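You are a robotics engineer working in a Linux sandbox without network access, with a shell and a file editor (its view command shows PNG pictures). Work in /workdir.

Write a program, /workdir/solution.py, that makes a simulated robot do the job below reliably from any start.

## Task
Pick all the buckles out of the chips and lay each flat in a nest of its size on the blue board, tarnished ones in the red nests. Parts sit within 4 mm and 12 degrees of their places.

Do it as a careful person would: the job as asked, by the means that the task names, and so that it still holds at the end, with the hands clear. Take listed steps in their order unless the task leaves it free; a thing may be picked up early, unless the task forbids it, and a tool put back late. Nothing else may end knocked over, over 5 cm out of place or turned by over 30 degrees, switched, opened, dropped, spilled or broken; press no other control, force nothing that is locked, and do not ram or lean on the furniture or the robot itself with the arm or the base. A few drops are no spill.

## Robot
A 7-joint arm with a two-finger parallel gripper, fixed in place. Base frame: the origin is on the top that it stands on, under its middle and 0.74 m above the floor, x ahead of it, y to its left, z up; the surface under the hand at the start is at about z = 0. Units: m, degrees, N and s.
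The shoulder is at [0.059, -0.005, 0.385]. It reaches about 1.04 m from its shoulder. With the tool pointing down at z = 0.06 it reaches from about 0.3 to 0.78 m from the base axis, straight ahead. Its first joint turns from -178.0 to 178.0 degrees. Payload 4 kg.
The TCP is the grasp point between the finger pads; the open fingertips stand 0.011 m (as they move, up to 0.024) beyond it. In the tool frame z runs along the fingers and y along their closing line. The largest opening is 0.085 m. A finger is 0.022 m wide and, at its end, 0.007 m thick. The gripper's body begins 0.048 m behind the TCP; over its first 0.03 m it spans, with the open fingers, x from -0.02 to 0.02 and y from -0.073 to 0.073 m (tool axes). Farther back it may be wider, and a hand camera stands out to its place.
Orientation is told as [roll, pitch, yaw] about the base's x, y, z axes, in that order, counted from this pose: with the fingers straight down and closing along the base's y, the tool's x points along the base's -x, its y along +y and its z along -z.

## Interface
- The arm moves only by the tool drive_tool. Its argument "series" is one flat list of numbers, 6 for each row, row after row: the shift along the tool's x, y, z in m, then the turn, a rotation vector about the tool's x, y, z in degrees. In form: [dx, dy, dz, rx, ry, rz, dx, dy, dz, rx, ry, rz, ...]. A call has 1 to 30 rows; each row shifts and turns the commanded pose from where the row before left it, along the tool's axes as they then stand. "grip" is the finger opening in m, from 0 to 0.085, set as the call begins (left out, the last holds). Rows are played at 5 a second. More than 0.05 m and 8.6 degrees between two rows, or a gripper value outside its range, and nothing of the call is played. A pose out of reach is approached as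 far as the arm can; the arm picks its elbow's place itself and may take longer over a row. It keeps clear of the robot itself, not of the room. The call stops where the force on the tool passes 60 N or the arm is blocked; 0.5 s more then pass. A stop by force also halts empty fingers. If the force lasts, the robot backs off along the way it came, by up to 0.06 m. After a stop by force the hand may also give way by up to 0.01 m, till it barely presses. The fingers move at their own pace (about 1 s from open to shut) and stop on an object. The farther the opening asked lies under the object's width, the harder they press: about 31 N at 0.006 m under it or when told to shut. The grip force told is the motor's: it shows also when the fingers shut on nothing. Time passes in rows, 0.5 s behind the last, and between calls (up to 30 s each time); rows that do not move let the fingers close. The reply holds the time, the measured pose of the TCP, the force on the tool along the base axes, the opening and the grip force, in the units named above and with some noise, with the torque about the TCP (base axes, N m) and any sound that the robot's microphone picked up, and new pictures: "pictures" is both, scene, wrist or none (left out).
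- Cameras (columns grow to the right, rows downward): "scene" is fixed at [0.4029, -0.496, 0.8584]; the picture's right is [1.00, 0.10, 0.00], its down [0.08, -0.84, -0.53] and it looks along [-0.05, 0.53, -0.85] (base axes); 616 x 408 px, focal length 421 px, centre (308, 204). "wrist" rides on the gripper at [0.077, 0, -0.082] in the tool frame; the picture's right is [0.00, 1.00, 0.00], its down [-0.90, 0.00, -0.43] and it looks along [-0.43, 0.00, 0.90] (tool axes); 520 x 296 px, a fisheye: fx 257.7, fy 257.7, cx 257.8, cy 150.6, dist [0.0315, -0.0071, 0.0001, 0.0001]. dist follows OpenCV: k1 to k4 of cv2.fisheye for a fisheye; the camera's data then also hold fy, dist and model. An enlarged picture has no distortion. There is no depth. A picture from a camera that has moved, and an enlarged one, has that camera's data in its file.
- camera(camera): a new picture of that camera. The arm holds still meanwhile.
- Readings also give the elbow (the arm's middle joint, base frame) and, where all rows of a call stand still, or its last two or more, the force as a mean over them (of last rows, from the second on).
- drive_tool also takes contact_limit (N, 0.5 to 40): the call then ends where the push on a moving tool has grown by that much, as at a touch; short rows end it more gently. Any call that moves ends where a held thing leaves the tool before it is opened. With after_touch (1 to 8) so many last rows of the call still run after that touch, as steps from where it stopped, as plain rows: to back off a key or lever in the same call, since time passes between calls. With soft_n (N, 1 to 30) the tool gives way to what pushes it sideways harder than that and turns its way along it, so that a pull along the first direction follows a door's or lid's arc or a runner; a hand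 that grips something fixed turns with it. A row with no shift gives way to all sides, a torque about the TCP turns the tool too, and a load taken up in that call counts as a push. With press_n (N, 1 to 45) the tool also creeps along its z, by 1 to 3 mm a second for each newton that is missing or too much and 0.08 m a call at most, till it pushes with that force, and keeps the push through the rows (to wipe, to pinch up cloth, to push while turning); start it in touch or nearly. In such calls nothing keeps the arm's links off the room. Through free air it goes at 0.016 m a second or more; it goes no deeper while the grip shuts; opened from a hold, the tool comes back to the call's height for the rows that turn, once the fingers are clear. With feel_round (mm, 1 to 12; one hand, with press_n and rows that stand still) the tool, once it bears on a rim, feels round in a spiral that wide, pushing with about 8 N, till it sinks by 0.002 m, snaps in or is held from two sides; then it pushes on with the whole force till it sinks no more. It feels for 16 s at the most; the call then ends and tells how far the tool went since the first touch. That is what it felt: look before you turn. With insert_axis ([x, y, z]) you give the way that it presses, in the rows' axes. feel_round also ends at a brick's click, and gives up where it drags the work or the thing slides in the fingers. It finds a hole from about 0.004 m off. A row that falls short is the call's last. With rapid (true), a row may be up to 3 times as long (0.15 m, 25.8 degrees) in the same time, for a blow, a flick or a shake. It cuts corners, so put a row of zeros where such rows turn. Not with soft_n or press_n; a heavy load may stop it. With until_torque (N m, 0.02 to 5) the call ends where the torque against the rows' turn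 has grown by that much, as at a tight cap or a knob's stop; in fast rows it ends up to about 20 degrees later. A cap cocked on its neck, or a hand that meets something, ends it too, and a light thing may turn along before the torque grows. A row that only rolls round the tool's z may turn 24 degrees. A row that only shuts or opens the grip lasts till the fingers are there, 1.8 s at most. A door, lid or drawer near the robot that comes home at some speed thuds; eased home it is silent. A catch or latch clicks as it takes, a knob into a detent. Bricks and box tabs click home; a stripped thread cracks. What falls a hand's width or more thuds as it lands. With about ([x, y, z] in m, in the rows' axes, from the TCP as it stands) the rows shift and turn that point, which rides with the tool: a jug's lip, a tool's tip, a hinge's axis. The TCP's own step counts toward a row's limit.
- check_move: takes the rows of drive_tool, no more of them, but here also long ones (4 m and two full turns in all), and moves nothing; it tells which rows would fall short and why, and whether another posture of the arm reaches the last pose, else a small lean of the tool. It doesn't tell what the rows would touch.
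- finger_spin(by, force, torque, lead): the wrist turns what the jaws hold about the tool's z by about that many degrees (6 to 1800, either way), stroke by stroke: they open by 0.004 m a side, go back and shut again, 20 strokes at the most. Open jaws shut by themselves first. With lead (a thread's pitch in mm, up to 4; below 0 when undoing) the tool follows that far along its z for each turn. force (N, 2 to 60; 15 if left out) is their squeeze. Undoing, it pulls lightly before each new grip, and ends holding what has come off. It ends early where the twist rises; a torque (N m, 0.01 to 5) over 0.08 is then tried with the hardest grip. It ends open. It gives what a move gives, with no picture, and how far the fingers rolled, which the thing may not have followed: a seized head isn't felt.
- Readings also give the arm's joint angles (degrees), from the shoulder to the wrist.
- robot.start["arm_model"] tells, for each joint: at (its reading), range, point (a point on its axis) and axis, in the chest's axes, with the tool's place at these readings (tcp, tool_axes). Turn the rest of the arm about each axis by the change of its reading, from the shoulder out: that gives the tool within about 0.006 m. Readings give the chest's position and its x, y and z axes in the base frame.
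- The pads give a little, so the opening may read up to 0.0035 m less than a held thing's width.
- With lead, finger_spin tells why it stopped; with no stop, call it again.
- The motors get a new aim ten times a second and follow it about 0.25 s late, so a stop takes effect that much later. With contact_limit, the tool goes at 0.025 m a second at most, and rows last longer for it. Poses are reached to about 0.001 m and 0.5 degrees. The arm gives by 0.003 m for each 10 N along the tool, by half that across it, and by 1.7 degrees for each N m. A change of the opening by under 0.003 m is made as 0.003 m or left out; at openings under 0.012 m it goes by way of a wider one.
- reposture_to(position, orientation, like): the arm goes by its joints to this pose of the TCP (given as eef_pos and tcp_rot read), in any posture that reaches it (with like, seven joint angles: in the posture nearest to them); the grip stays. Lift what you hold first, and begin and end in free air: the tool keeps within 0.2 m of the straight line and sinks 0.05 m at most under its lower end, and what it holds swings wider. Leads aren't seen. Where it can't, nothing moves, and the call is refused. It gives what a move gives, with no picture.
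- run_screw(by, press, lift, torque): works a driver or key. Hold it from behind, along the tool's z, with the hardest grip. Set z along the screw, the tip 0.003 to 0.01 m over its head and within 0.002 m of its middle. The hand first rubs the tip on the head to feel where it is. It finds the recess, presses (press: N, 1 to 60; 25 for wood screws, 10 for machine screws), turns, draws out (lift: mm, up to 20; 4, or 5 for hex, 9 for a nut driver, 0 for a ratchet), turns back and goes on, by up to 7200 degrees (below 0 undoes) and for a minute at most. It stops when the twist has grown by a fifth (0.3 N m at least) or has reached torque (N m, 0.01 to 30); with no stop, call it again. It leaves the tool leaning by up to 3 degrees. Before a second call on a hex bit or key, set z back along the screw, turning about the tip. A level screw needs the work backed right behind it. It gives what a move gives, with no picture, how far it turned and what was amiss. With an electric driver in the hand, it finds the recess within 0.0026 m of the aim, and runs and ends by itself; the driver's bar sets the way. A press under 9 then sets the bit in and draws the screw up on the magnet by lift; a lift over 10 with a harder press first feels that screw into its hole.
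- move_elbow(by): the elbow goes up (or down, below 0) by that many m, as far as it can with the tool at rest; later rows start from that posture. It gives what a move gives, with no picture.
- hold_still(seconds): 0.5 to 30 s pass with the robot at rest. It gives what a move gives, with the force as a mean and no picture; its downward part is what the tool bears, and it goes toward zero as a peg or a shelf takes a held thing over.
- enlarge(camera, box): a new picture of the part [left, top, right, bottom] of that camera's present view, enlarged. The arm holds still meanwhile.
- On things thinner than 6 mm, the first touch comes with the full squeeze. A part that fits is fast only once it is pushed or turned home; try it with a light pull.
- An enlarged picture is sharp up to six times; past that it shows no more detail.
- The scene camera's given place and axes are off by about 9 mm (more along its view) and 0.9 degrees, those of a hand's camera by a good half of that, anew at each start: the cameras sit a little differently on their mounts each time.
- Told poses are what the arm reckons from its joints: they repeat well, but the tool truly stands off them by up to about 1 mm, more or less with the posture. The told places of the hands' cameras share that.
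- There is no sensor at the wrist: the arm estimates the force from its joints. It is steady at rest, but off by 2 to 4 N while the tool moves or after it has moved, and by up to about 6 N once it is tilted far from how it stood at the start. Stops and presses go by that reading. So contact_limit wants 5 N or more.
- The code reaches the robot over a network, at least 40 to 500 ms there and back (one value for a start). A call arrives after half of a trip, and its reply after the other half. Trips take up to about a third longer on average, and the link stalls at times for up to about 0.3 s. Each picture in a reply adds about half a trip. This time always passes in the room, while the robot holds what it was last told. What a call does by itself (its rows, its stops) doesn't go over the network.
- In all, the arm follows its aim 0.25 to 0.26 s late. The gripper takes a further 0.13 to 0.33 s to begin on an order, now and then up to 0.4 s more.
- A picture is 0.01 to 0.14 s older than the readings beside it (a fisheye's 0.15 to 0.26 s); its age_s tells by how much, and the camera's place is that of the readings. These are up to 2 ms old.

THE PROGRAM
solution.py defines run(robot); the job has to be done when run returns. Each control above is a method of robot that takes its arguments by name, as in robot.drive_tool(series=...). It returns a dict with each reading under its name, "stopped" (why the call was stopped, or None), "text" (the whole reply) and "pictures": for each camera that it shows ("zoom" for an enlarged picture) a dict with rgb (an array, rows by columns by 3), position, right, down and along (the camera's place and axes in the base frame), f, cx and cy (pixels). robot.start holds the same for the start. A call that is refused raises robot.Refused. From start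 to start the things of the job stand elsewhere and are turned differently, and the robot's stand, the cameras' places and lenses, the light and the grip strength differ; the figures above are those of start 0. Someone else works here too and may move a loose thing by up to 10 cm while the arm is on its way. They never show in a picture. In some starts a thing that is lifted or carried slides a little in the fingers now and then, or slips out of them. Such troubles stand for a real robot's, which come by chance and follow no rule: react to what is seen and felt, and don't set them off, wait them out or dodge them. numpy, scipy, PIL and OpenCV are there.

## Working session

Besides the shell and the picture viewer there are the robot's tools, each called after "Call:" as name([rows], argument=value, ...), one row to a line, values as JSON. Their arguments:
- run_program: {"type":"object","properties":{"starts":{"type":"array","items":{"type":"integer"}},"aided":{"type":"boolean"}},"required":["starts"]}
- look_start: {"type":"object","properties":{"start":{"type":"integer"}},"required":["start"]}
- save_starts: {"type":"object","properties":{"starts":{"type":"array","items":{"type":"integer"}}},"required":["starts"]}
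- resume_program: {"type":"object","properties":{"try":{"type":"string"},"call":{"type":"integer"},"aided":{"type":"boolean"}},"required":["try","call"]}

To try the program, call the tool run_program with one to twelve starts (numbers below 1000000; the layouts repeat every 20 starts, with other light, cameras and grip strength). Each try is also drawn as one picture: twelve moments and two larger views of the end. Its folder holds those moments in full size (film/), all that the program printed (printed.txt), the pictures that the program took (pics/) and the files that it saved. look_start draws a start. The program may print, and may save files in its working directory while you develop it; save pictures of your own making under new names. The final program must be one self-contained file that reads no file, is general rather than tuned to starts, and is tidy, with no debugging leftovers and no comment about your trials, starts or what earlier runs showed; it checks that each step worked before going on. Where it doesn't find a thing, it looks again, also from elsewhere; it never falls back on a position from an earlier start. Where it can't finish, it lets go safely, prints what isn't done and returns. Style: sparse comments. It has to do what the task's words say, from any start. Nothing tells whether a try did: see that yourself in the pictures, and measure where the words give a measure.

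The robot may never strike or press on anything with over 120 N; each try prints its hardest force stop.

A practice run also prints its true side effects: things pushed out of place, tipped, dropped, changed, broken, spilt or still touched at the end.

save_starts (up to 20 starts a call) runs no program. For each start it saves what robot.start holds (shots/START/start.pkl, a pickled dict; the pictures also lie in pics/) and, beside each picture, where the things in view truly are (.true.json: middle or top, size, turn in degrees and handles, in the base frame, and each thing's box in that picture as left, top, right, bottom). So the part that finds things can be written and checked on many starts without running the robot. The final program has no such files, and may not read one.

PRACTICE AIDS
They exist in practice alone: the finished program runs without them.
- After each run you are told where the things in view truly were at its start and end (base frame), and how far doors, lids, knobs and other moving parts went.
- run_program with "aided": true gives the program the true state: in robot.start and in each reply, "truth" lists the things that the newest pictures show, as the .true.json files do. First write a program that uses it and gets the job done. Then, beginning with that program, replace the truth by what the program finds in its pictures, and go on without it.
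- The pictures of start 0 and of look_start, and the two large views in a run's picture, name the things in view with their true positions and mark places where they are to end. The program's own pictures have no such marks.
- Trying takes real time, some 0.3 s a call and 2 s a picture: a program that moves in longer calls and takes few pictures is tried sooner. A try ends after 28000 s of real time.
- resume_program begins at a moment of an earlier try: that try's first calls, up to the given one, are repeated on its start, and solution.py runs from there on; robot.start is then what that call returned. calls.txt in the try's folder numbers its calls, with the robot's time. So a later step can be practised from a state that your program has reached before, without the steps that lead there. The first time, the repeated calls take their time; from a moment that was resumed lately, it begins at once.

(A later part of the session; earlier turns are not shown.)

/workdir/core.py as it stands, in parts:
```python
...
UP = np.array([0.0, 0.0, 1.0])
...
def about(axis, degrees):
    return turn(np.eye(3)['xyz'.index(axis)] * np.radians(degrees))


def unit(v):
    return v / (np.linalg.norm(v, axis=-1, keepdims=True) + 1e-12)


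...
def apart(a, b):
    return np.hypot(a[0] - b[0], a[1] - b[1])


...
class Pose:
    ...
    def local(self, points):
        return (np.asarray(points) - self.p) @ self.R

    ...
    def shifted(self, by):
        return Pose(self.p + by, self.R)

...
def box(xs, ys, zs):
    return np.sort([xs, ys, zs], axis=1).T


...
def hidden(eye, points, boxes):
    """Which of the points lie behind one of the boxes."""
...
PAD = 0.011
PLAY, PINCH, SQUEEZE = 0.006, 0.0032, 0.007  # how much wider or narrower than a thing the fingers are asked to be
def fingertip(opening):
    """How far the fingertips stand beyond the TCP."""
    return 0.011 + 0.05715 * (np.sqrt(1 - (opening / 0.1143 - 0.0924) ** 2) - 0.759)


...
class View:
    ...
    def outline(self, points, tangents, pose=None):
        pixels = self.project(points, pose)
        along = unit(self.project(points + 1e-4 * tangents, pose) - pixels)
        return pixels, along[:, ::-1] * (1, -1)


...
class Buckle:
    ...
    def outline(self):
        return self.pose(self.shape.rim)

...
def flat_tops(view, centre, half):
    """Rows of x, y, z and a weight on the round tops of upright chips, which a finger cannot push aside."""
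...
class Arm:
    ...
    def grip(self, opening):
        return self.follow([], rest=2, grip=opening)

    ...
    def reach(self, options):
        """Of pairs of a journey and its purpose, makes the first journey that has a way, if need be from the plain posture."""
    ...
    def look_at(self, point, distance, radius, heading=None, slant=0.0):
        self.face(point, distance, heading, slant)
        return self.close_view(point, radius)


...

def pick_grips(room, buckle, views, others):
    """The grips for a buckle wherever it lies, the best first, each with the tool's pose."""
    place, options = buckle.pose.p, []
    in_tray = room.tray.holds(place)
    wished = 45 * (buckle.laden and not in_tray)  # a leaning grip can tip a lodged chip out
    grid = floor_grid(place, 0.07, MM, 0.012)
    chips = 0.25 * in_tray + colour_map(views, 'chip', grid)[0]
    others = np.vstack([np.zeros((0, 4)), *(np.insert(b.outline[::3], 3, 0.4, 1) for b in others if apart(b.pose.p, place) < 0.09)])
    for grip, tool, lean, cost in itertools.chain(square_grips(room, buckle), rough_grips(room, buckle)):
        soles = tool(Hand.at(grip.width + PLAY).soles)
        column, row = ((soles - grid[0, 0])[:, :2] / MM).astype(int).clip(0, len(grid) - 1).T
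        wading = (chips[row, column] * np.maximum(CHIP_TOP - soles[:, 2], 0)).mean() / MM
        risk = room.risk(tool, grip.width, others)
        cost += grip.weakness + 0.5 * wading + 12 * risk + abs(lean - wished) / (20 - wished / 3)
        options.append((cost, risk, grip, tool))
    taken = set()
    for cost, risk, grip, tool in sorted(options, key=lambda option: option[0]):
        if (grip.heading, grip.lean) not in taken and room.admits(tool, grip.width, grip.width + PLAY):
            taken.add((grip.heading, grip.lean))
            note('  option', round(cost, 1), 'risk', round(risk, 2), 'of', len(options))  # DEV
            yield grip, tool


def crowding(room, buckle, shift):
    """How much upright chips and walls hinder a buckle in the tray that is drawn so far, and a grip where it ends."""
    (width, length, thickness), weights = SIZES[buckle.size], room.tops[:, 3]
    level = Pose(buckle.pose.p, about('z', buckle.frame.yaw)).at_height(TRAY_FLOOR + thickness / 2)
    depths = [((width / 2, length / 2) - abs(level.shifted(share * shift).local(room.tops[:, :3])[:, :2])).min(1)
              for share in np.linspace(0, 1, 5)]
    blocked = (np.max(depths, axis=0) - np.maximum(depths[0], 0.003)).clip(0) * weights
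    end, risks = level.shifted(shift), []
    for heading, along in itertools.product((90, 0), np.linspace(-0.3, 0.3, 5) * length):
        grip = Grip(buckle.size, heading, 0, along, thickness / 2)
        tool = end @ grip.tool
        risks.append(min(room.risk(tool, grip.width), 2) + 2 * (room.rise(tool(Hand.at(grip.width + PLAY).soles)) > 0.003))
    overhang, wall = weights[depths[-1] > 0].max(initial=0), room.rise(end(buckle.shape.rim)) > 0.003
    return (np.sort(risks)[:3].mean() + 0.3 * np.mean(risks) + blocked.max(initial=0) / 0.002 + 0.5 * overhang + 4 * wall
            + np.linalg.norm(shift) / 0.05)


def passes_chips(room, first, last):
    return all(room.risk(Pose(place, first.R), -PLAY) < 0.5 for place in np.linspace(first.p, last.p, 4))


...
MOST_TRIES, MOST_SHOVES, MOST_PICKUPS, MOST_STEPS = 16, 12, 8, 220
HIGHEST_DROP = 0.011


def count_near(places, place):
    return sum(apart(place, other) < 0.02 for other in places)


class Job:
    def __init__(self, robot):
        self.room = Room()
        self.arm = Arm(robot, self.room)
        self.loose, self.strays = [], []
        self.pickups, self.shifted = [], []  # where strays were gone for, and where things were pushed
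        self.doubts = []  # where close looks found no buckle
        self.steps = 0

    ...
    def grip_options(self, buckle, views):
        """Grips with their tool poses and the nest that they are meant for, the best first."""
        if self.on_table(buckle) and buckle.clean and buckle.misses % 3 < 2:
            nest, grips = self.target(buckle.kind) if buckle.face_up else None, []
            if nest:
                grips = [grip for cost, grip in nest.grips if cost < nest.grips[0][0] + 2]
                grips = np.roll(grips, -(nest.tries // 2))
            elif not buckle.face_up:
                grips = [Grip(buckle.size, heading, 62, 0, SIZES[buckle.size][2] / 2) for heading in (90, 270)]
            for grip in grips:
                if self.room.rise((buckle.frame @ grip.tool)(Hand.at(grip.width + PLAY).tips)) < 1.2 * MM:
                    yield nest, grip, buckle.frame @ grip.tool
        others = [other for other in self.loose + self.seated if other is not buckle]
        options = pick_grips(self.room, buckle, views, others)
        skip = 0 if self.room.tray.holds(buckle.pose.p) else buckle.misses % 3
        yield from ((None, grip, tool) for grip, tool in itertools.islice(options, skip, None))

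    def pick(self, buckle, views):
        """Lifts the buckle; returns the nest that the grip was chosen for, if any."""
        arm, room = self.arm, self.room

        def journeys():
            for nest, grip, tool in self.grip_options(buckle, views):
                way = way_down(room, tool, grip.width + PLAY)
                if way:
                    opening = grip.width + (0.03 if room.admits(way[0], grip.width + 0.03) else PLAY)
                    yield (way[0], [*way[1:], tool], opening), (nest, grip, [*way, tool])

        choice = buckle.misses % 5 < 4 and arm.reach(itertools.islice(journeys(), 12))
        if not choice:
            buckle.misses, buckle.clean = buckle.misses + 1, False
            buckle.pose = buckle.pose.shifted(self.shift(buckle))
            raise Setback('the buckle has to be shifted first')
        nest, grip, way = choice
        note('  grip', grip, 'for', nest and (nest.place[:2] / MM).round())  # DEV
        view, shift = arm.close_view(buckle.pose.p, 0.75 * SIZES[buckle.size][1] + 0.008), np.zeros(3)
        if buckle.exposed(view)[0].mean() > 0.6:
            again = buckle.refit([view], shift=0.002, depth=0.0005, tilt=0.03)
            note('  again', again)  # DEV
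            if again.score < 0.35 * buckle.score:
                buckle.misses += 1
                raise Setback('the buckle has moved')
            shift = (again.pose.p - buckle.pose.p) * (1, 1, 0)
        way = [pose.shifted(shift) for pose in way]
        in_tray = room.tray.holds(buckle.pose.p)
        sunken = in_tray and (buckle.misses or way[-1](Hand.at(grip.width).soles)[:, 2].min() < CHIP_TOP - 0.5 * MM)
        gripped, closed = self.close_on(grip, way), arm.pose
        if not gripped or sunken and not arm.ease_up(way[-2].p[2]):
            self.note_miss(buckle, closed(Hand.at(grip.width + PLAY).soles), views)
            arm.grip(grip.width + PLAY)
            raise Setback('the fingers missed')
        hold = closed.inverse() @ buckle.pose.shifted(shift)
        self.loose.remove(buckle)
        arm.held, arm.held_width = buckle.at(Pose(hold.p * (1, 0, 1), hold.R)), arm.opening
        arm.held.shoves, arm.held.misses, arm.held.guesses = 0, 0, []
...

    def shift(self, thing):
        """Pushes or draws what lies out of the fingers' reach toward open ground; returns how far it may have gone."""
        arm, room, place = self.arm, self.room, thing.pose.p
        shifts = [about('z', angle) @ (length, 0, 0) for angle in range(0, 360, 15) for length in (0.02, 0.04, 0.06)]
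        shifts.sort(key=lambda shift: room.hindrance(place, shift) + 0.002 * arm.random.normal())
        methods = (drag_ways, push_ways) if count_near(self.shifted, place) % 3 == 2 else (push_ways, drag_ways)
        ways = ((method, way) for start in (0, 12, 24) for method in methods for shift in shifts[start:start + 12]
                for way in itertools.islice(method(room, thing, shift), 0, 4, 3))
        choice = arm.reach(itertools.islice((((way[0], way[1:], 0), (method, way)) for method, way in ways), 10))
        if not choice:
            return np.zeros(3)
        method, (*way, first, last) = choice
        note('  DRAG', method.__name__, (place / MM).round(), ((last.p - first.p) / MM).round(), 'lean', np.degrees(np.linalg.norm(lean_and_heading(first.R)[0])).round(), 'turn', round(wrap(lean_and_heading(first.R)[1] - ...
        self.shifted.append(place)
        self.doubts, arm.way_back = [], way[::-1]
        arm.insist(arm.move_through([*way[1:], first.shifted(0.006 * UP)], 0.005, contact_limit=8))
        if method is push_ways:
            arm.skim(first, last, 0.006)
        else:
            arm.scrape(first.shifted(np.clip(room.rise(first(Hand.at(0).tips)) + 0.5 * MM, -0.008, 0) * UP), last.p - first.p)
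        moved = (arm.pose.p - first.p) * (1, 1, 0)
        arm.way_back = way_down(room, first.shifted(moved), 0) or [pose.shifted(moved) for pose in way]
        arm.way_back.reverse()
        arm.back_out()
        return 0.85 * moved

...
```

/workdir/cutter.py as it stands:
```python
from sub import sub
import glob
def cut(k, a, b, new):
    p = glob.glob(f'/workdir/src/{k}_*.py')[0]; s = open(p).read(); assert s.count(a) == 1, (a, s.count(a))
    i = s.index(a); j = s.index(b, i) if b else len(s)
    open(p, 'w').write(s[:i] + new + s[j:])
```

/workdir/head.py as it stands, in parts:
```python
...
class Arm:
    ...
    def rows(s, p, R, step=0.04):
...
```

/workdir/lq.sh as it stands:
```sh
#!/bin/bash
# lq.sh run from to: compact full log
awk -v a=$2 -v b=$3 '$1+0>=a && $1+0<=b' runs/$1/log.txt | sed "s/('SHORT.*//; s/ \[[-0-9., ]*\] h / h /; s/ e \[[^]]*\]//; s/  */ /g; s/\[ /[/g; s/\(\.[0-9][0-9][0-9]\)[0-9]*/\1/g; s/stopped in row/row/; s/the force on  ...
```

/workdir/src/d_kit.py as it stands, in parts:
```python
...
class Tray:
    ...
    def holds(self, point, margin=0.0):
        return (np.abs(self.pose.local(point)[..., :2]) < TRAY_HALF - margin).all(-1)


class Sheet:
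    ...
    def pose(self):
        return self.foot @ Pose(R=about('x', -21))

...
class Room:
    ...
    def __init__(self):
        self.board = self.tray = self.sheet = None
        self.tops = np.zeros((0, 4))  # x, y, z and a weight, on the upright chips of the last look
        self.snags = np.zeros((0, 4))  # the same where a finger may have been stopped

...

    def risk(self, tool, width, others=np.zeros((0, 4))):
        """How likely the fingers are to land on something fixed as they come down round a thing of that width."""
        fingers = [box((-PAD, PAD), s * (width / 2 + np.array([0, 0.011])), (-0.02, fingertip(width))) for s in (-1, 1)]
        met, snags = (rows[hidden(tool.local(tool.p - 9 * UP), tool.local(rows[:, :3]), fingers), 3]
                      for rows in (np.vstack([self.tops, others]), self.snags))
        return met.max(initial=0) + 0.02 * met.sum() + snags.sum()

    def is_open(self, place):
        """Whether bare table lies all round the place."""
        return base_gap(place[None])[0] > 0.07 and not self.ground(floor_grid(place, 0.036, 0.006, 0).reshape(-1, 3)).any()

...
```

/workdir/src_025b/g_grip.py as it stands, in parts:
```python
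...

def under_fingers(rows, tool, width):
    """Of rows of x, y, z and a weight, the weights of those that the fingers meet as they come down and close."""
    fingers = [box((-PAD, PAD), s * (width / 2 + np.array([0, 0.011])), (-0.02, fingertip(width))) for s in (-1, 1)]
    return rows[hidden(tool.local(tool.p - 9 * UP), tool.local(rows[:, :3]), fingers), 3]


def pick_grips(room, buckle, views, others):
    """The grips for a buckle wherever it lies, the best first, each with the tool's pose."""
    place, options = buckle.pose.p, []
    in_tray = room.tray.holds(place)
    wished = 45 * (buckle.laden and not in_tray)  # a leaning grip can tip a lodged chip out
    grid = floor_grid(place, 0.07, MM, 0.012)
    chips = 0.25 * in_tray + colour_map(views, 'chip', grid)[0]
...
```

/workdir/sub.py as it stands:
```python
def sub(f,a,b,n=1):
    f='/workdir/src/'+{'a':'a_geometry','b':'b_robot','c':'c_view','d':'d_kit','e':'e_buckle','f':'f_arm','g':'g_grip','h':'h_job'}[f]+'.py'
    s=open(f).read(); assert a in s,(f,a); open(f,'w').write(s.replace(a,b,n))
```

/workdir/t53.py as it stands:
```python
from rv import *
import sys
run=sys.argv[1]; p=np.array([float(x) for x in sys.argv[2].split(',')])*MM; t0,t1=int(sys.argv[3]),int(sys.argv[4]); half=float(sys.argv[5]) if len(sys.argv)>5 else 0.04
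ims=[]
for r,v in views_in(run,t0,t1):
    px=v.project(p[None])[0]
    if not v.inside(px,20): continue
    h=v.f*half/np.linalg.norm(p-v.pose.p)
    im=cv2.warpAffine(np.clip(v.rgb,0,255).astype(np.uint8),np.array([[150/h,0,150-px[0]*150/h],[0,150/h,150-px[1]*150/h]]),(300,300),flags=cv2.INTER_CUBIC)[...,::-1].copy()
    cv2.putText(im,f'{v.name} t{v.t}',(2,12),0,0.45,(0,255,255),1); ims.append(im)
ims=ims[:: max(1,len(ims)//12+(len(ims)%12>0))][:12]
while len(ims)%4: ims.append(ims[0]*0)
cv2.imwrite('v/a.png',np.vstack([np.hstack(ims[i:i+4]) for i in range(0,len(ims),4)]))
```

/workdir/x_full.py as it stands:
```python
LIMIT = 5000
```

View /workdir/v/a.png

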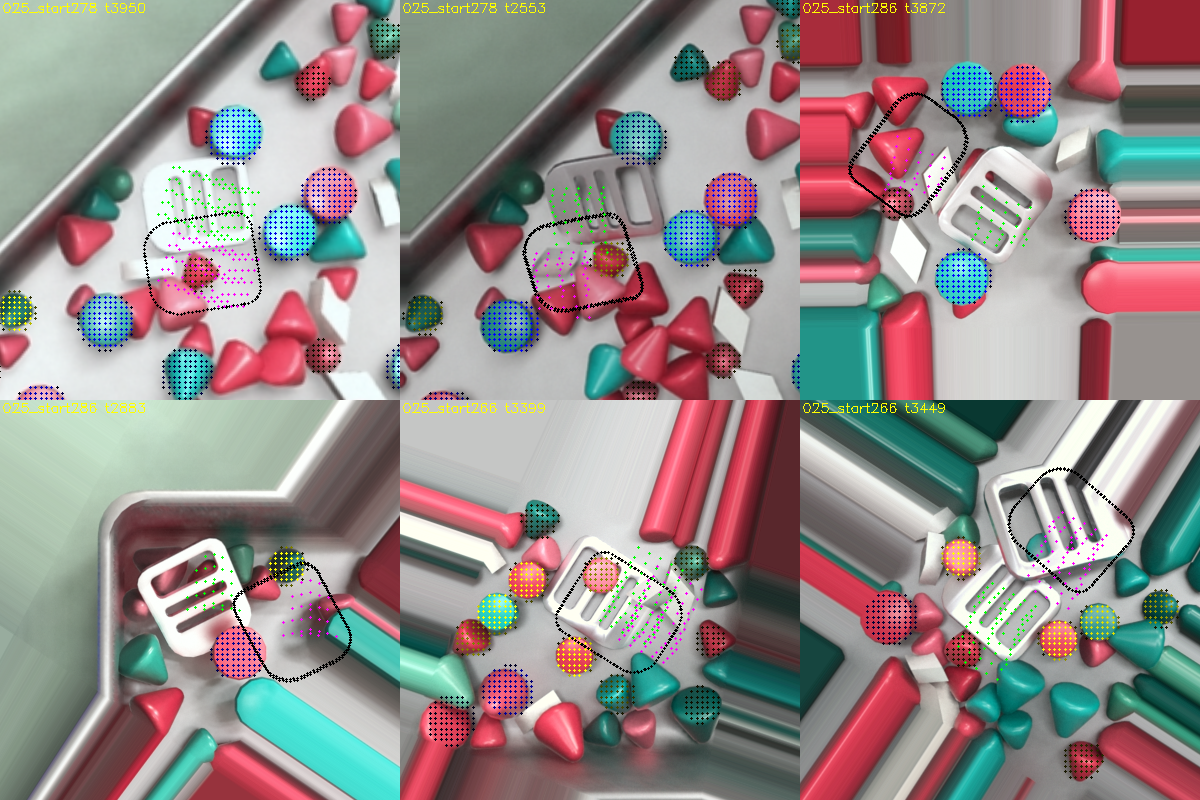

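```bash
cd /workdir; cat > e27.py <<'E'
from cutter import *
sub('d', """        self.tops = np.zeros((0, 4))  # x, y, z and a weight, on the upright chips of the last look
""", """        self.tops = np.zeros((0, 4))  # x, y, z and a weight, on the upright chips and other buckles round the one in hand
""")
cut('d', "    def risk(self, tool, width, others", "    def is_open(self, place):", "")
sub('g', "def pick_grips(room, buckle, views, others):", '''def under_fingers(rows, tool, width):
    """Of rows of x, y, z and a weight, the weights of those that the fingers meet as they come down and close."""
    fingers = [box((-PAD, PAD), s * (width / 2 + np.array([0, 0.011])), (-0.02, fingertip(width))) for s in (-1, 1)]
    return rows[hidden(tool.local(tool.p - 9 * UP), tool.local(rows[:, :3]), fingers), 3]


def landing_risk(room, tool, width):
    met = under_fingers(room.tops, tool, width)
    return met.max(initial=0) + 0.02 * met.sum()


def pick_grips(room, buckle, views, most_risk):''')
cut('g', "    others = np.vstack([np.zeros((0, 4))", "    for grip, tool, lean, cost in itertools.chain", "")
sub('g', "        risk = room.risk(tool, grip.width, others)\n", "        risk = landing_risk(room, tool, grip.width) + under_fingers(room.snags, tool, grip.width).sum()\n")
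sub('g', "        options.append((cost, risk, grip, tool))\n    taken", "        options += [(cost, risk, grip, tool)] * bool(risk + 0.3 * grip.rough < most_risk)\n    taken")
sub('g', "min(room.risk(tool, grip.width), 2)", "min(landing_risk(room, tool, grip.width), 2)")
sub('g', "room.risk(Pose(place, first.R), -PLAY)", "landing_risk(room, Pose(place, first.R), -PLAY)")
cut('h', "        others = [other for other in self.loose + self.seated if other is not buckle]", "    def pick(self", '''        self.note_tops(buckle, views[-1], 0.05)
        in_tray = self.room.tray.holds(buckle.pose.p)
        options = pick_grips(self.room, buckle, views, MOST_RISK[buckle.misses % 4 if in_tray else 2])
        yield from ((None, grip, tool) for grip, tool in itertools.islice(options, 0 if in_tray else buckle.misses % 3, None))

    def note_tops(self, thing, view, half):
        """Notes what a finger must not land on round the thing; chips are looked for only in the tray."""
        room, place = self.room, thing.pose.p
        others = [b.outline[::3] for b in self.loose + self.seated if b is not thing and apart(b.pose.p, place) < 0.09]
        room.tops = np.vstack([flat_tops(view, place, half) if room.tray.holds(place) else np.zeros((0, 4)),
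                               *(np.insert(outline, 3, 0.4, 1) for outline in others)])

''')
sub('h', "HIGHEST_DROP = 0.011\n", "MOST_RISK = (0.3, 0.4, np.inf, 0)  # of a grip in the tray, in turn; where none is so safe the buckle is shifted\nHIGHEST_DROP = 0.011\n")
sub('h', """        choice = buckle.misses % 5 < 4 and arm.reach(itertools.islice(journeys(), 12))
""", """        in_tray = room.tray.holds(buckle.pose.p)
        choice = (in_tray or buckle.misses % 5 < 4) and arm.reach(itertools.islice(journeys(), 12))
""")
sub('h', """        in_tray = room.tray.holds(buckle.pose.p)
        sunken = """, """        sunken = """)
cut('h', "    def shift(self, thing):", "        choice = arm.reach(itertools.islice((((way[0], way[1:], 0), (method, way))", '''    def ranked_shifts(self, thing, in_tray):
        """The shifts that bring a thing to more open ground, the best first; those that have failed count for less."""
        room, place = self.room, thing.pose.p
        failed = [unit(shift) for start, shift in self.shifted if apart(start, place) < 0.005]

        def cost(shift):
            hindrance = 0.01 * crowding(room, thing, shift) if in_tray else room.hindrance(place, shift)
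            return hindrance + 0.008 * sum(max(unit(shift) @ way, 0) ** 4 for way in failed) + 0.002 * self.arm.random.normal()

        lengths = (0.008, 0.014, 0.02, 0.03) if in_tray else (0.02, 0.04, 0.06)
        return sorted((about('z', angle) @ (length, 0, 0) for angle in range(0, 360, 15) for length in lengths), key=cost)

    def shift(self, thing):
        """Pushes or draws what lies out of the fingers' reach toward open ground; returns how far it may have gone."""
        arm, room, place = self.arm, self.room, thing.pose.p
        in_tray, room.tops = isinstance(thing, Buckle) and room.tray.holds(place), np.zeros((0, 4))
        if in_tray:
            self.note_tops(thing, arm.look_at(place, 0.25, 0.075), 0.07)
            room.snags[:, 3] *= 0.6
        shifts, batch = self.ranked_shifts(thing, in_tray), 4 if in_tray else 12
        third = count_near([start for start, _ in self.shifted], place) % 3 == 2
        methods = (push_ways, drag_ways) if third == in_tray else (drag_ways, push_ways)
        ways = ((method, way) for start in range(0, 36, batch) for method in methods for shift in shifts[start:start + batch]
                for way in itertools.islice(method(room, thing, shift), 0, 4, 3))
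''')
sub('h', "self.shifted.append(place)", "self.shifted.append((place, last.p - first.p))")
sub('h', "# where strays were gone for, and where things were pushed", "# where strays were gone for, and where and how far things were pushed")
E
python3 e27.py; python3 build.py core; W=170 ./lq.sh 025_start266 3495 3541 | tail -22; echo; W=170 ./lq.sh 025_start266 4060 4154 | grep -v "option\|seen" | tail -50
```

```text
3495 HANDLE <tarnished [320.9 240.6 16. ] yaw -121.5 tilt 14.0 s 0.38 c 0.14 b 0.11> open 6
3498 at [0.367 0.263 0.066] h 348 F [-0.7, -0.8, 0.3] w 0.085 0.2 
3502 seen <tarnished [319. 240.4 16.6] yaw -113.1 tilt 3.1 s 0.62 c 0.00 b 0.12> 0.62 | true tarn [319. 240. 16.] yaw -113.0 tilt 4
3502 option 0.9 risk 0.0 of 1035
3507 at [0.319 0.241 0.073] h 294 F [1.7, -1.1, -1.3] w 0.058 0.0 
3507 grip <grip h 90 lean 3 along 0.0 sink 2.0 bite 3.6 span 21.8> for None
3511 again <tarnished [318.9 240.1 16.8] yaw -113.2 tilt 3.3 s 0.73 c 0.00 b 0.12>
3513 at [0.319 0.241 0.073] h 294 F [1.7, -1.2, -1.3] w 0.034 0.1 
3514 at [0.316 0.241 0.058] h 294 F [1.6, -1.0, 0.8] w 0.034 0.1 
3516 at [0.318 0.241 0.058] h 293 F [-1.0, -1.2, 1.0] w 0.034 0.1 
3517 at [0.318 0.240 0.058] h 294 F [0.1, -0.3, 2.0] w 0.034 0.1 
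3521 at [0.317 0.240 0.039] h 293 F [-0.8, 0.7, 0.7] w 0.034 0.0 
3523 at [0.317 0.240 0.039] h 293 F [-1.4, 0.7, 1.9] w 0.031 0.3 
3526 at [0.317 0.240 0.039] h 293 F [-1.4, 1.0, 3.5] w 0.028 0.3 
3529 at [0.318 0.240 0.040] h 293 F [-1.8, 0.3, 6.8] w 0.027 12.4 
3529 closed 27.5 of 28.0 high 1.5 12.4
3534 at [0.318 0.241 0.041] h 293 F [-0.7, -0.6, 3.3] w 0.025 0.0 row 3: the held thing left the tool; the commanded pose is now the measured one 
3537 at [0.318 0.241 0.058] h 294 F [-0.9, -1.3, -0.9] w 0.025 0.1 
3539 at [0.318 0.241 0.058] h 293 F [-0.9, -1.3, -0.8] w 0.034 0.0 
3539 SETBACK the fingers missed
3541 at [0.317 0.241 0.073] h 293 F [0.2, -0.7, -0.9] w 0.034 0.0 
3541 HANDLE <medium [492.3 214.5 13. ] yaw -107.0 tilt 19.8 s 0.77 c 0.02 b 0.02> open 6

4067 at [0.589 0.361 0.068 ] h 79 F [-1.0, -0.7, 0.3] w 0.063 0.1 
4070 elbow 0.055 to 0.007 [52 72 19 52 5 64 -103] 2443.4 None
4071 at [0.594 0.356 0.065] h 76 F [-2.4, -2.3, 1.2] w 0.063 0.2 
4071 grip <grip h 180 lean 29 along -6.2 sink 3.0 bite 2.0 span 2.8> for None
4074 again <small [589.8 359. 6.7] yaw -56.7 tilt 1.4 s 0.42 c 0.08 b -0.00>
4076 at [0.594 0.356 0.065] h 76 F [-2.4, -2.4, 1.2] w 0.039 0.1 
4078 at [0.593 0.356 0.049] h 76 F [-2.0, -0.8, 1.6] w 0.039 0.1 
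4079 at [0.593 0.356 0.049] h 76 F [-1.9, -0.7, 1.6] w 0.039 0.2 
4081 at [0.592 0.357 0.050] h 76 F [-1.5, -2.3, 0.3] w 0.039 0.0 
4084 at [0.592 0.356 0.030] h 77 F [-2.0, -0.6, 0.8] w 0.039 0.1 
4086 at [0.593 0.356 0.031 ] h 77 F [-2.0, -0.6, 1.0] w 0.033 0.0 
4088 at [0.593 0.356 0.030] h 77 F [-2.3, -1.2, 0.4] w 0.032 10.9 
4088 closed 32.8 of 33.2 high 0.3 10.9
4090 at [0.593 0.355 0.031] h 77 F [-1.7, -1.2, -0.4] w 0.032 10.5 
4092 at [0.593 0.356 0.050] h 76 F [-1.9, 0.5, 0.9] w 0.028 0.1 row 6: the held thing left the tool; the commanded pose is now the measured one 
4094 at [0.593 0.356 0.050] h 77 F [-2.1, 0.8, 0.6] w 0.039 0.2 
4094 SETBACK the fingers missed
4096 at [0.593 0.356 0.065] h 77 F [-1.9, -1.0, 1.0] w 0.039 0.1 
4096 HANDLE <small [474.8 239.4 8.2] yaw 128.7 tilt 7.9 s 0.68 c 0.09 b 0.02> open 4
4099 at [0.443 0.243 0.074 ] h 143 F [0.0, -1.8, -0.3] w 0.085 0.1 
4110 at [0.459 0.239 0.068 ] h 234 F [1.1, -1.1, 1.8] w 0.066 0.0 
4113 at [0.475 0.236 0.064] h 325 F [0.0, 0.0, 1.7] w 0.066 0.2 
4114 at [0.477 0.236 0.062] h 339 F [-1.3, -0.5, 1.4] w 0.066 0.0 
4114 grip <grip ROUGH h 240 lean 0 along 6.6 sink 2.6 bite 3.5 span 4.5> for None
4117 again <small [471.7 234.5 6.6] yaw 129.1 tilt 0.8 s 0.65 c 0.06 b 0.02>
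4120 at [0.477 0.236 0.062] h 339 F [-0.2, -0.8, 2.3] w 0.042 0.1 
4122 at [0.478 0.235 0.047] h 339 F [-0.6, -0.6, 2.0] w 0.042 0.0 
4124 at [0.478 0.235 0.047] h 339 F [-1.4, -0.1, 1.1] w 0.042 0.1 
4126 at [0.477 0.236 0.047] h 340 F [-0.1, -1.5, 1.3] w 0.042 0.1 
4129 at [0.477 0.236 0.027] h 340 F [-0.9, -1.2, 0.7] w 0.042 0.1 
4131 at [0.478 0.236 0.027] h 340 F [-0.9, -1.3, 0.7] w 0.039 0.0 
4133 at [0.478 0.236 0.027] h 340 F [-0.9, -1.2, 0.7] w 0.036 0.8 
4136 at [0.478 0.235 0.027] h 340 F [-0.8, -2.3, 1.1] w 0.036 16.1 
4136 closed 36.4 of 35.8 high -0.1 16.1
4137 at [0.478 0.235 0.028 ] h 340 F [0.3, -0.8, 1.7] w 0.036 15.9 
4140 at [0.478 0.235 0.034] h 340 F [-0.1, -3.8, -0.8] w 0.034 11.5 row 4: changed by as much as was asked; the commanded pose now lies on the row's line, as far along as
4141 at [0.478 0.235 0.034] h 340 F [-0.4, -1.5, -3.6] w 0.034 6.7 
4141 ease [-0.4 -3. -2.5] False
4143 at [0.478 0.235 0.034] h 340 F [0.7, -1.0, -8.3] w 0.034 6.3 
4143 ease [-0.7 -0.7 -5.3] False
4145 at [0.477 0.234 0.035] h 340 F [-1.0, 1.0, -10.1] w 0.033 2.5 
4145 ease [0.4 -0.2 -10. ] True
4146 at [0.478 0.235 0.038] h 340 F [-0.6, -0.6, 0.9] w 0.032 0.1 row 1: the held thing left the tool; the commanded pose is now the measured one 
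4146 ease [-1.3 1.8 -11.8] True
4148 at [0.478 0.235 0.038] h 340 F [-0.6, -0.6, 0.9] w 0.042 0.1 
4148 SETBACK the fingers missed
4151 at [0.478 0.236 0.062] h 340 F [1.2, -0.6, 1.8] w 0.042 0.0 
4154 elbow 0.079 to 0.004 [22 52 -12 99 19 31 143] 2508.8 None
4154 HANDLE <small [590. 358.7 7.2] yaw -56.9 tilt 2.0 s 0.35 c 0.11 b -0.00> open 4
```

```bash
cd /workdir; python3 t53.py 025_start267 385,-268,6 2650 3470 0.03; awk '$1>=2660 && $1<=2760' runs/025_start267/log.txt | grep -v "    at \|elbow" | cut -c1-200 | head -30
```

```text
2663 CLEAR <stray [-174.  451.    4.] 32x6 chip False>
2678 CLEAR <stray [-167.  493.    4.] 11x9 chip True>
2683 CLEAR <stray [ 55. 677.   4.] 9x3 chip True>
2689 CLEAR <stray [ 387. -268.    4.] 26x10 chip False>
2702   STRAYS [<stray [ 382. -270.    4.] 29x8 chip False>]
2703   wedged? [<small [ 384.5 -273.5    9.2] yaw -95.7 tilt 63.6 s -0.02 c 0.00 b -0.01>]
2711   STRAYS [<stray [ 385. -270.    4.] 26x7 chip False>]
2732   take up <stray [ 382. -270.    4.] 29x8 chip False> width 28.1 10.1 high -0.7 lean 0.0
2736   lifted 28.1 33.0
2743   set down excess -28 flat lean 90 low 7.7
2750 CLEAR <stray [ 464. -539.    4.] 16x9 chip True>
2758   STRAYS [<stray [ 463. -539.    4.] 16x9 chip True>]
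2759   wedged? [<small [ 458.5 -530.8    9.7] yaw 10.3 tilt 68.3 s -0.12 c 0.00 b -0.01>, <small [ 465.5 -550.4    9.1] yaw -176.6 tilt 61.7 s -0.24 c 0.00 b -0.01>]
```

View /workdir/v/a.png

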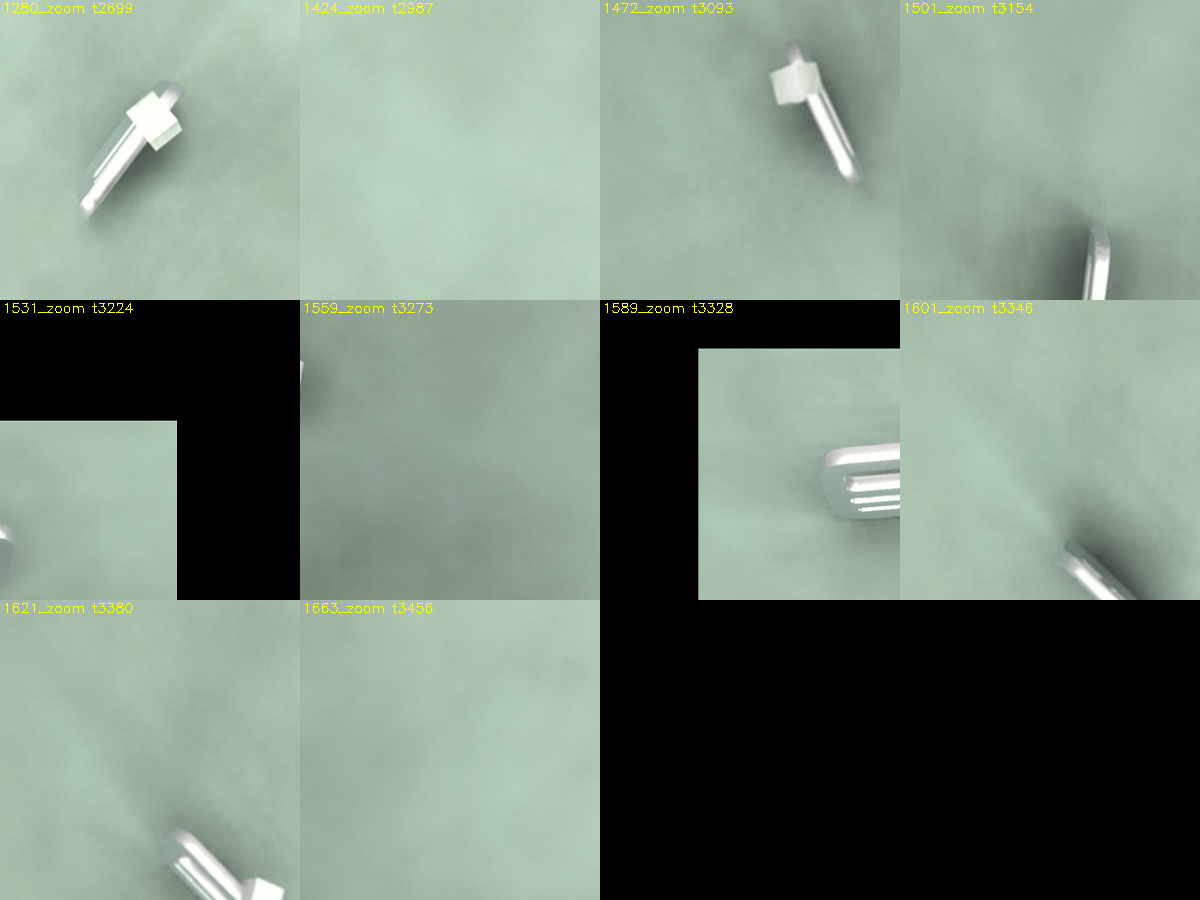

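```bash
cd /workdir; cat t36.py
```

```text
import json, types, os, importlib.util, sys
os.makedirs('/tmp/t36', exist_ok=True); os.chdir('/tmp/t36')
spec = importlib.util.spec_from_file_location('S', '/workdir/solution.py'); S = importlib.util.module_from_spec(spec); spec.loader.exec_module(S)
globals().update({k: v for k, v in vars(S).items() if not k.startswith('__')})
import pickle
start = pickle.load(open('/workdir/shots/0/start.pkl', 'rb'))
class Refused(Exception): pass
class Robot:
    Refused = Refused; block = 0; force = 5.0
    def __init__(s): s.start = dict(start); s.pose = Pose(start['eef_pos'], DOWN); s.w = 0.085
    def reply(s, **k):
        e = Rotation.from_matrix(s.pose.R @ DOWN).as_euler('xyz', degrees=True)
        return dict(s.start, eef_pos=s.pose.p.tolist(), tcp_rot=e.tolist(), width=s.w, grip_force=s.force*(s.w<=s.block), stopped=None, text="", **k)
    def drive_tool(s, series, grip=None, **k):
        for r in np.reshape(series, (-1, 6)): s.pose = s.pose @ Pose(r[:3], turn(np.radians(r[3:])))
        if grip is not None: s.w = max(grip, s.block)
        return s.reply()
    def check_move(s, series): return {}
    def hold_still(s, seconds): return s.reply()
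    def move_elbow(s, by): return s.reply()
    def enlarge(s, camera, box):
        c = s.pose @ CAMERA
        return s.reply(pictures={'zoom': dict(rgb=np.random.randint(0, 255, (600, 600, 3)).astype(np.uint8), position=c.p, right=c.R[:, 0], down=c.R[:, 1], along=c.R[:, 2], f=900, cx=300, cy=450)})
job = Job(Robot()); room = job.room
room.board = Board(Pose((0.086, 0.266, 0))); room.sheet = Sheet(room.board); room.tray = Tray(room.board.pose @ Pose((0.37, 0.006, 0)))
room.sheet.half = 0.212; room.sheet.foot = room.board.pose @ Pose((0.17, 0.16, 0))
for i in (0, 1):
    nest = room.board.nests[i]; b = Buckle('small', Pose()); b.expect(room.board.pose @ nest.seat, 0.004, 0.004); job.loose = [b]
    job.arm.travel(Pose((0.1, 0.33, 0.2), aimed(90)))
    print(job.shove(b, nest, resting(0.004)), len(b.guesses))
    job.handle(b); print(job.loose, b.misses)
b = Buckle('small', Pose((0.4, 0, 0.002))); print(job.check_side(b, []))
print(os.listdir('views'))

import time
R = job.arm.robot; job.loose = []; job.steps = 1
for blk, L, chip in ((0.009, 0.014, 1), (0.033, 0.036, 0)):
    t0 = time.time(); R.block = blk
    th = Stray(np.random.rand(300, 3) * (L, 0.006, 0) + room.board.pose((0.4, -0.23, 0.004)), chip)
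    print(th, job.take_up(th, 0 if chip else 90), job.arm.held, time.time() - t0)
    job.set_down() if job.arm.held else job.put_back()
    print(job.loose)
R.block = 0; job.strays = [th]; job.clear_away(th); job.look_round(); print(job.strays)
b = Buckle('small', room.tray.pose @ Pose((0.15, 0.1, 0.008))); job.loose = [b]; print(job.shift(b)); job.recover(); print(b)
for p in ((0.108, -0.067, 0.004), (0.116, 0.04, 0.002), (0.1, -0.1, 0.002), (0.154, 0.211, 0.014)):
    t0 = time.time(); print(p, job.shift(Buckle("small", Pose(p))), time.time() - t0)
v = job.arm.look_at(b.pose.p, 0.15, 0.04); b.covered = 0.1
b.score = -1; R.block = 0.0332; R.force = 25
job.attempt(job.pick, b, [v]); job.arm.held = None
b = Buckle('small', Pose((0.125, 0.04, 0.002), about('z', 20))); b.score = -1; job.loose = [b]; v = job.arm.look_at(b.pose.p, 0.15, 0.04)
job.attempt(job.pick, b, [v]); print(job.arm.held); job.attempt(job.place, None)
print(os.popen('grep -v "    at" log.txt | tail -32 | cut -c1-150').read())
```

```bash
cd /workdir; python3 build.py x_full.py; python3 t36.py 2>&1 | tail -48; python3 -m pyflakes solution.py 2>/dev/null | head
```

```text
[<small [ 49.9 172.   20. ] yaw 0.0 tilt 0.0 s 0.00 c 0.00 b 0.00>] 1
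(<small [400.   -0.1   1.9] yaw -0.0 tilt 0.5 s -0.03 c 0.03 b -0.10>, False)
['017.pkl', '013.pkl', '008.pkl', '002.pkl', '004.pkl', '011.pkl', '014.pkl', '021.pkl', '003.pkl', '005.pkl', '007.pkl', '001.pkl', '012.pkl', '019.pkl', '015.pkl', '006.pkl', '010.pkl', '018.pkl', '020.pkl', '016.pkl', '009.pkl']
<stray [493.  39.   4.] 14x6 chip True> True None 0.6032555103302002
[]
<stray [504.  39.   4.] 36x6 chip False> True <small [ 0.   0.  11.9] yaw 0.0 tilt 90.0 s 0.50 c 0.00 b 0.00> 0.6621060371398926
[<small [626.  -4.   2.] yaw 120.0 tilt 0.0 s 0.50 c 0.00 b 0.00>]
[<stray [127. 158.  20.] 14x9 chip True>, <stray [128. 180.  20.] 15x7 chip True>, <stray [-73. 108.   4.] 15x8 chip True>, <stray [-187.  121.    4.] 7x5 chip True>, <stray [-199.  229.    4.] 12x5 chip True>, <stray [-190.  431.    4.] 13x6 chip True>, <stray [352. -86.   4.] 14x10 chip True>, <stray [631. -24.   4.] 16x6 chip True>, <stray [708.  -4.   4.] 18x10 chip True>, <stray [888. 430.   4.] 7x6 chip True>, <stray [835. 521.   4.] 17x12 chip True>, <stray [612. 520.   4.] 19x15 chip True>, <stray [525.  59.   4.] 18x8 chip True>, <stray [656. 198.   4.] 34x12 chip False>, <stray [341. 119.   4.] 19x10 chip True>, <stray [227. 399.   4.] 9x3 chip True>]
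[-0.00480833 -0.00480833 -0.        ]
<small [606. 372.   8.] yaw 0.0 tilt 0.0 s 0.00 c 0.00 b 0.00>
(0.108, -0.067, 0.004) [ 0.051 -0.    -0.   ] 0.5324187278747559
(0.116, 0.04, 0.002) [ 0.051 -0.    -0.   ] 0.8146710395812988
(0.1, -0.1, 0.002) [0.04926222 0.01319977 0.        ] 0.48865556716918945
(0.154, 0.211, 0.014) [ 0.01319977 -0.04926222 -0.        ] 1.3663995265960693
<small [-6.1  0.  24.6] yaw -0.0 tilt 135.0 s -1.00 c 0.00 b 0.00>
  24   set down excess -28 flat lean 90 low 8.0
  25   STRAYS [<stray [127. 158.  20.] 14x9 chip True>, <stray [128. 180.  20.] 15x7 chip True>]
  26   STRAYS [<stray [-73. 108.   4.] 15x8 chip True>, <stray [-187.  121.    4.] 7x5 chip True>, <stray [-199.  229.    4.] 12x5 chip True>]
  26   STRAYS [<stray [-190.  431.    4.] 13x6 chip True>]
  26   STRAYS [<stray [352. -86.   4.] 14x10 chip True>]
  26   STRAYS [<stray [631. -24.   4.] 16x6 chip True>]
  27   STRAYS [<stray [708.  -4.   4.] 18x10 chip True>]
  27   STRAYS [<stray [888. 430.   4.] 7x6 chip True>, <stray [835. 521.   4.] 17x12 chip True>]
  27   STRAYS [<stray [612. 520.   4.] 19x15 chip True>]
  28   STRAYS [<stray [525.  59.   4.] 18x8 chip True>, <stray [656. 198.   4.] 34x12 chip False>]
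  28   STRAYS [<stray [341. 119.   4.] 19x10 chip True>]
  28   STRAYS [<stray [227. 399.   4.] 9x3 chip True>]
  29   DRAG drag_ways [606. 372.   8.] [-6. -6.  0.] lean 30.0 turn -20
  29   DRAG drag_ways [108. -67.   4.] [60.  0.  0.] lean 62.0 turn -20
  30   DRAG drag_ways [116.  40.   2.] [60.  0.  0.] lean 62.0 turn -20
  31   DRAG push_ways [ 100. -100.    2.] [61. 16.  0.] lean 62.0 turn -90
  31     stroke 0.0 to -1.0 left 0.0 F 0.0 
  32   DRAG drag_ways [154. 211.  14.] [ 16. -58.   0.] lean 45.0 turn 25
  33   option 3.5 risk 0.0 of 266
  33   grip <grip h 180 lean 0 along 2.1 sink 4.5 bite 4.4 span 15.7> for None
  33   again <small [606.  371.7   8. ] yaw -1.1 tilt 0.7 s -0.04 c 0.03 b -0.07>
  33   closed 33.2 of 33.2 high 0.0 25
  33   squeezed 33.2 25
  33   shed 62 0
  33   held <small [561.9 341.9  55.1] yaw -2.0 tilt 70.4 s 0.07 c 0.04 b -0.06> was -0.0 change [ 2.5 -0.1  6. ] [-3.2 -8.3 -0. ] 
  33 SETBACK no buckle shows in the fingers
  34   option 6.9 risk 0.0 of 690
  34   grip <grip h 0 lean 45 along 4.1 sink 3.0 bite 1.8 span 3.9> for None
  34   closed 33.2 of 33.2 high 0.0 25
  34   place small [ 36. -42.] drop 7.4 short 0.0
  34   held <small [127.6 224.8  35.3] yaw -3.7 tilt 23.0 s 0.04 c 0.00 b -0.06> was 0.01 change [2.  0.8 3.6] [-0.6 23.  -3.7] 
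  34 SETBACK no buckle shows in the fingers
```

```bash
cd /workdir; echo "LIMIT = 5200" > x_full.py; python3 build.py x_full.py; rm -rf src_026; cp -r src src_026
```

```text
(no output)
```

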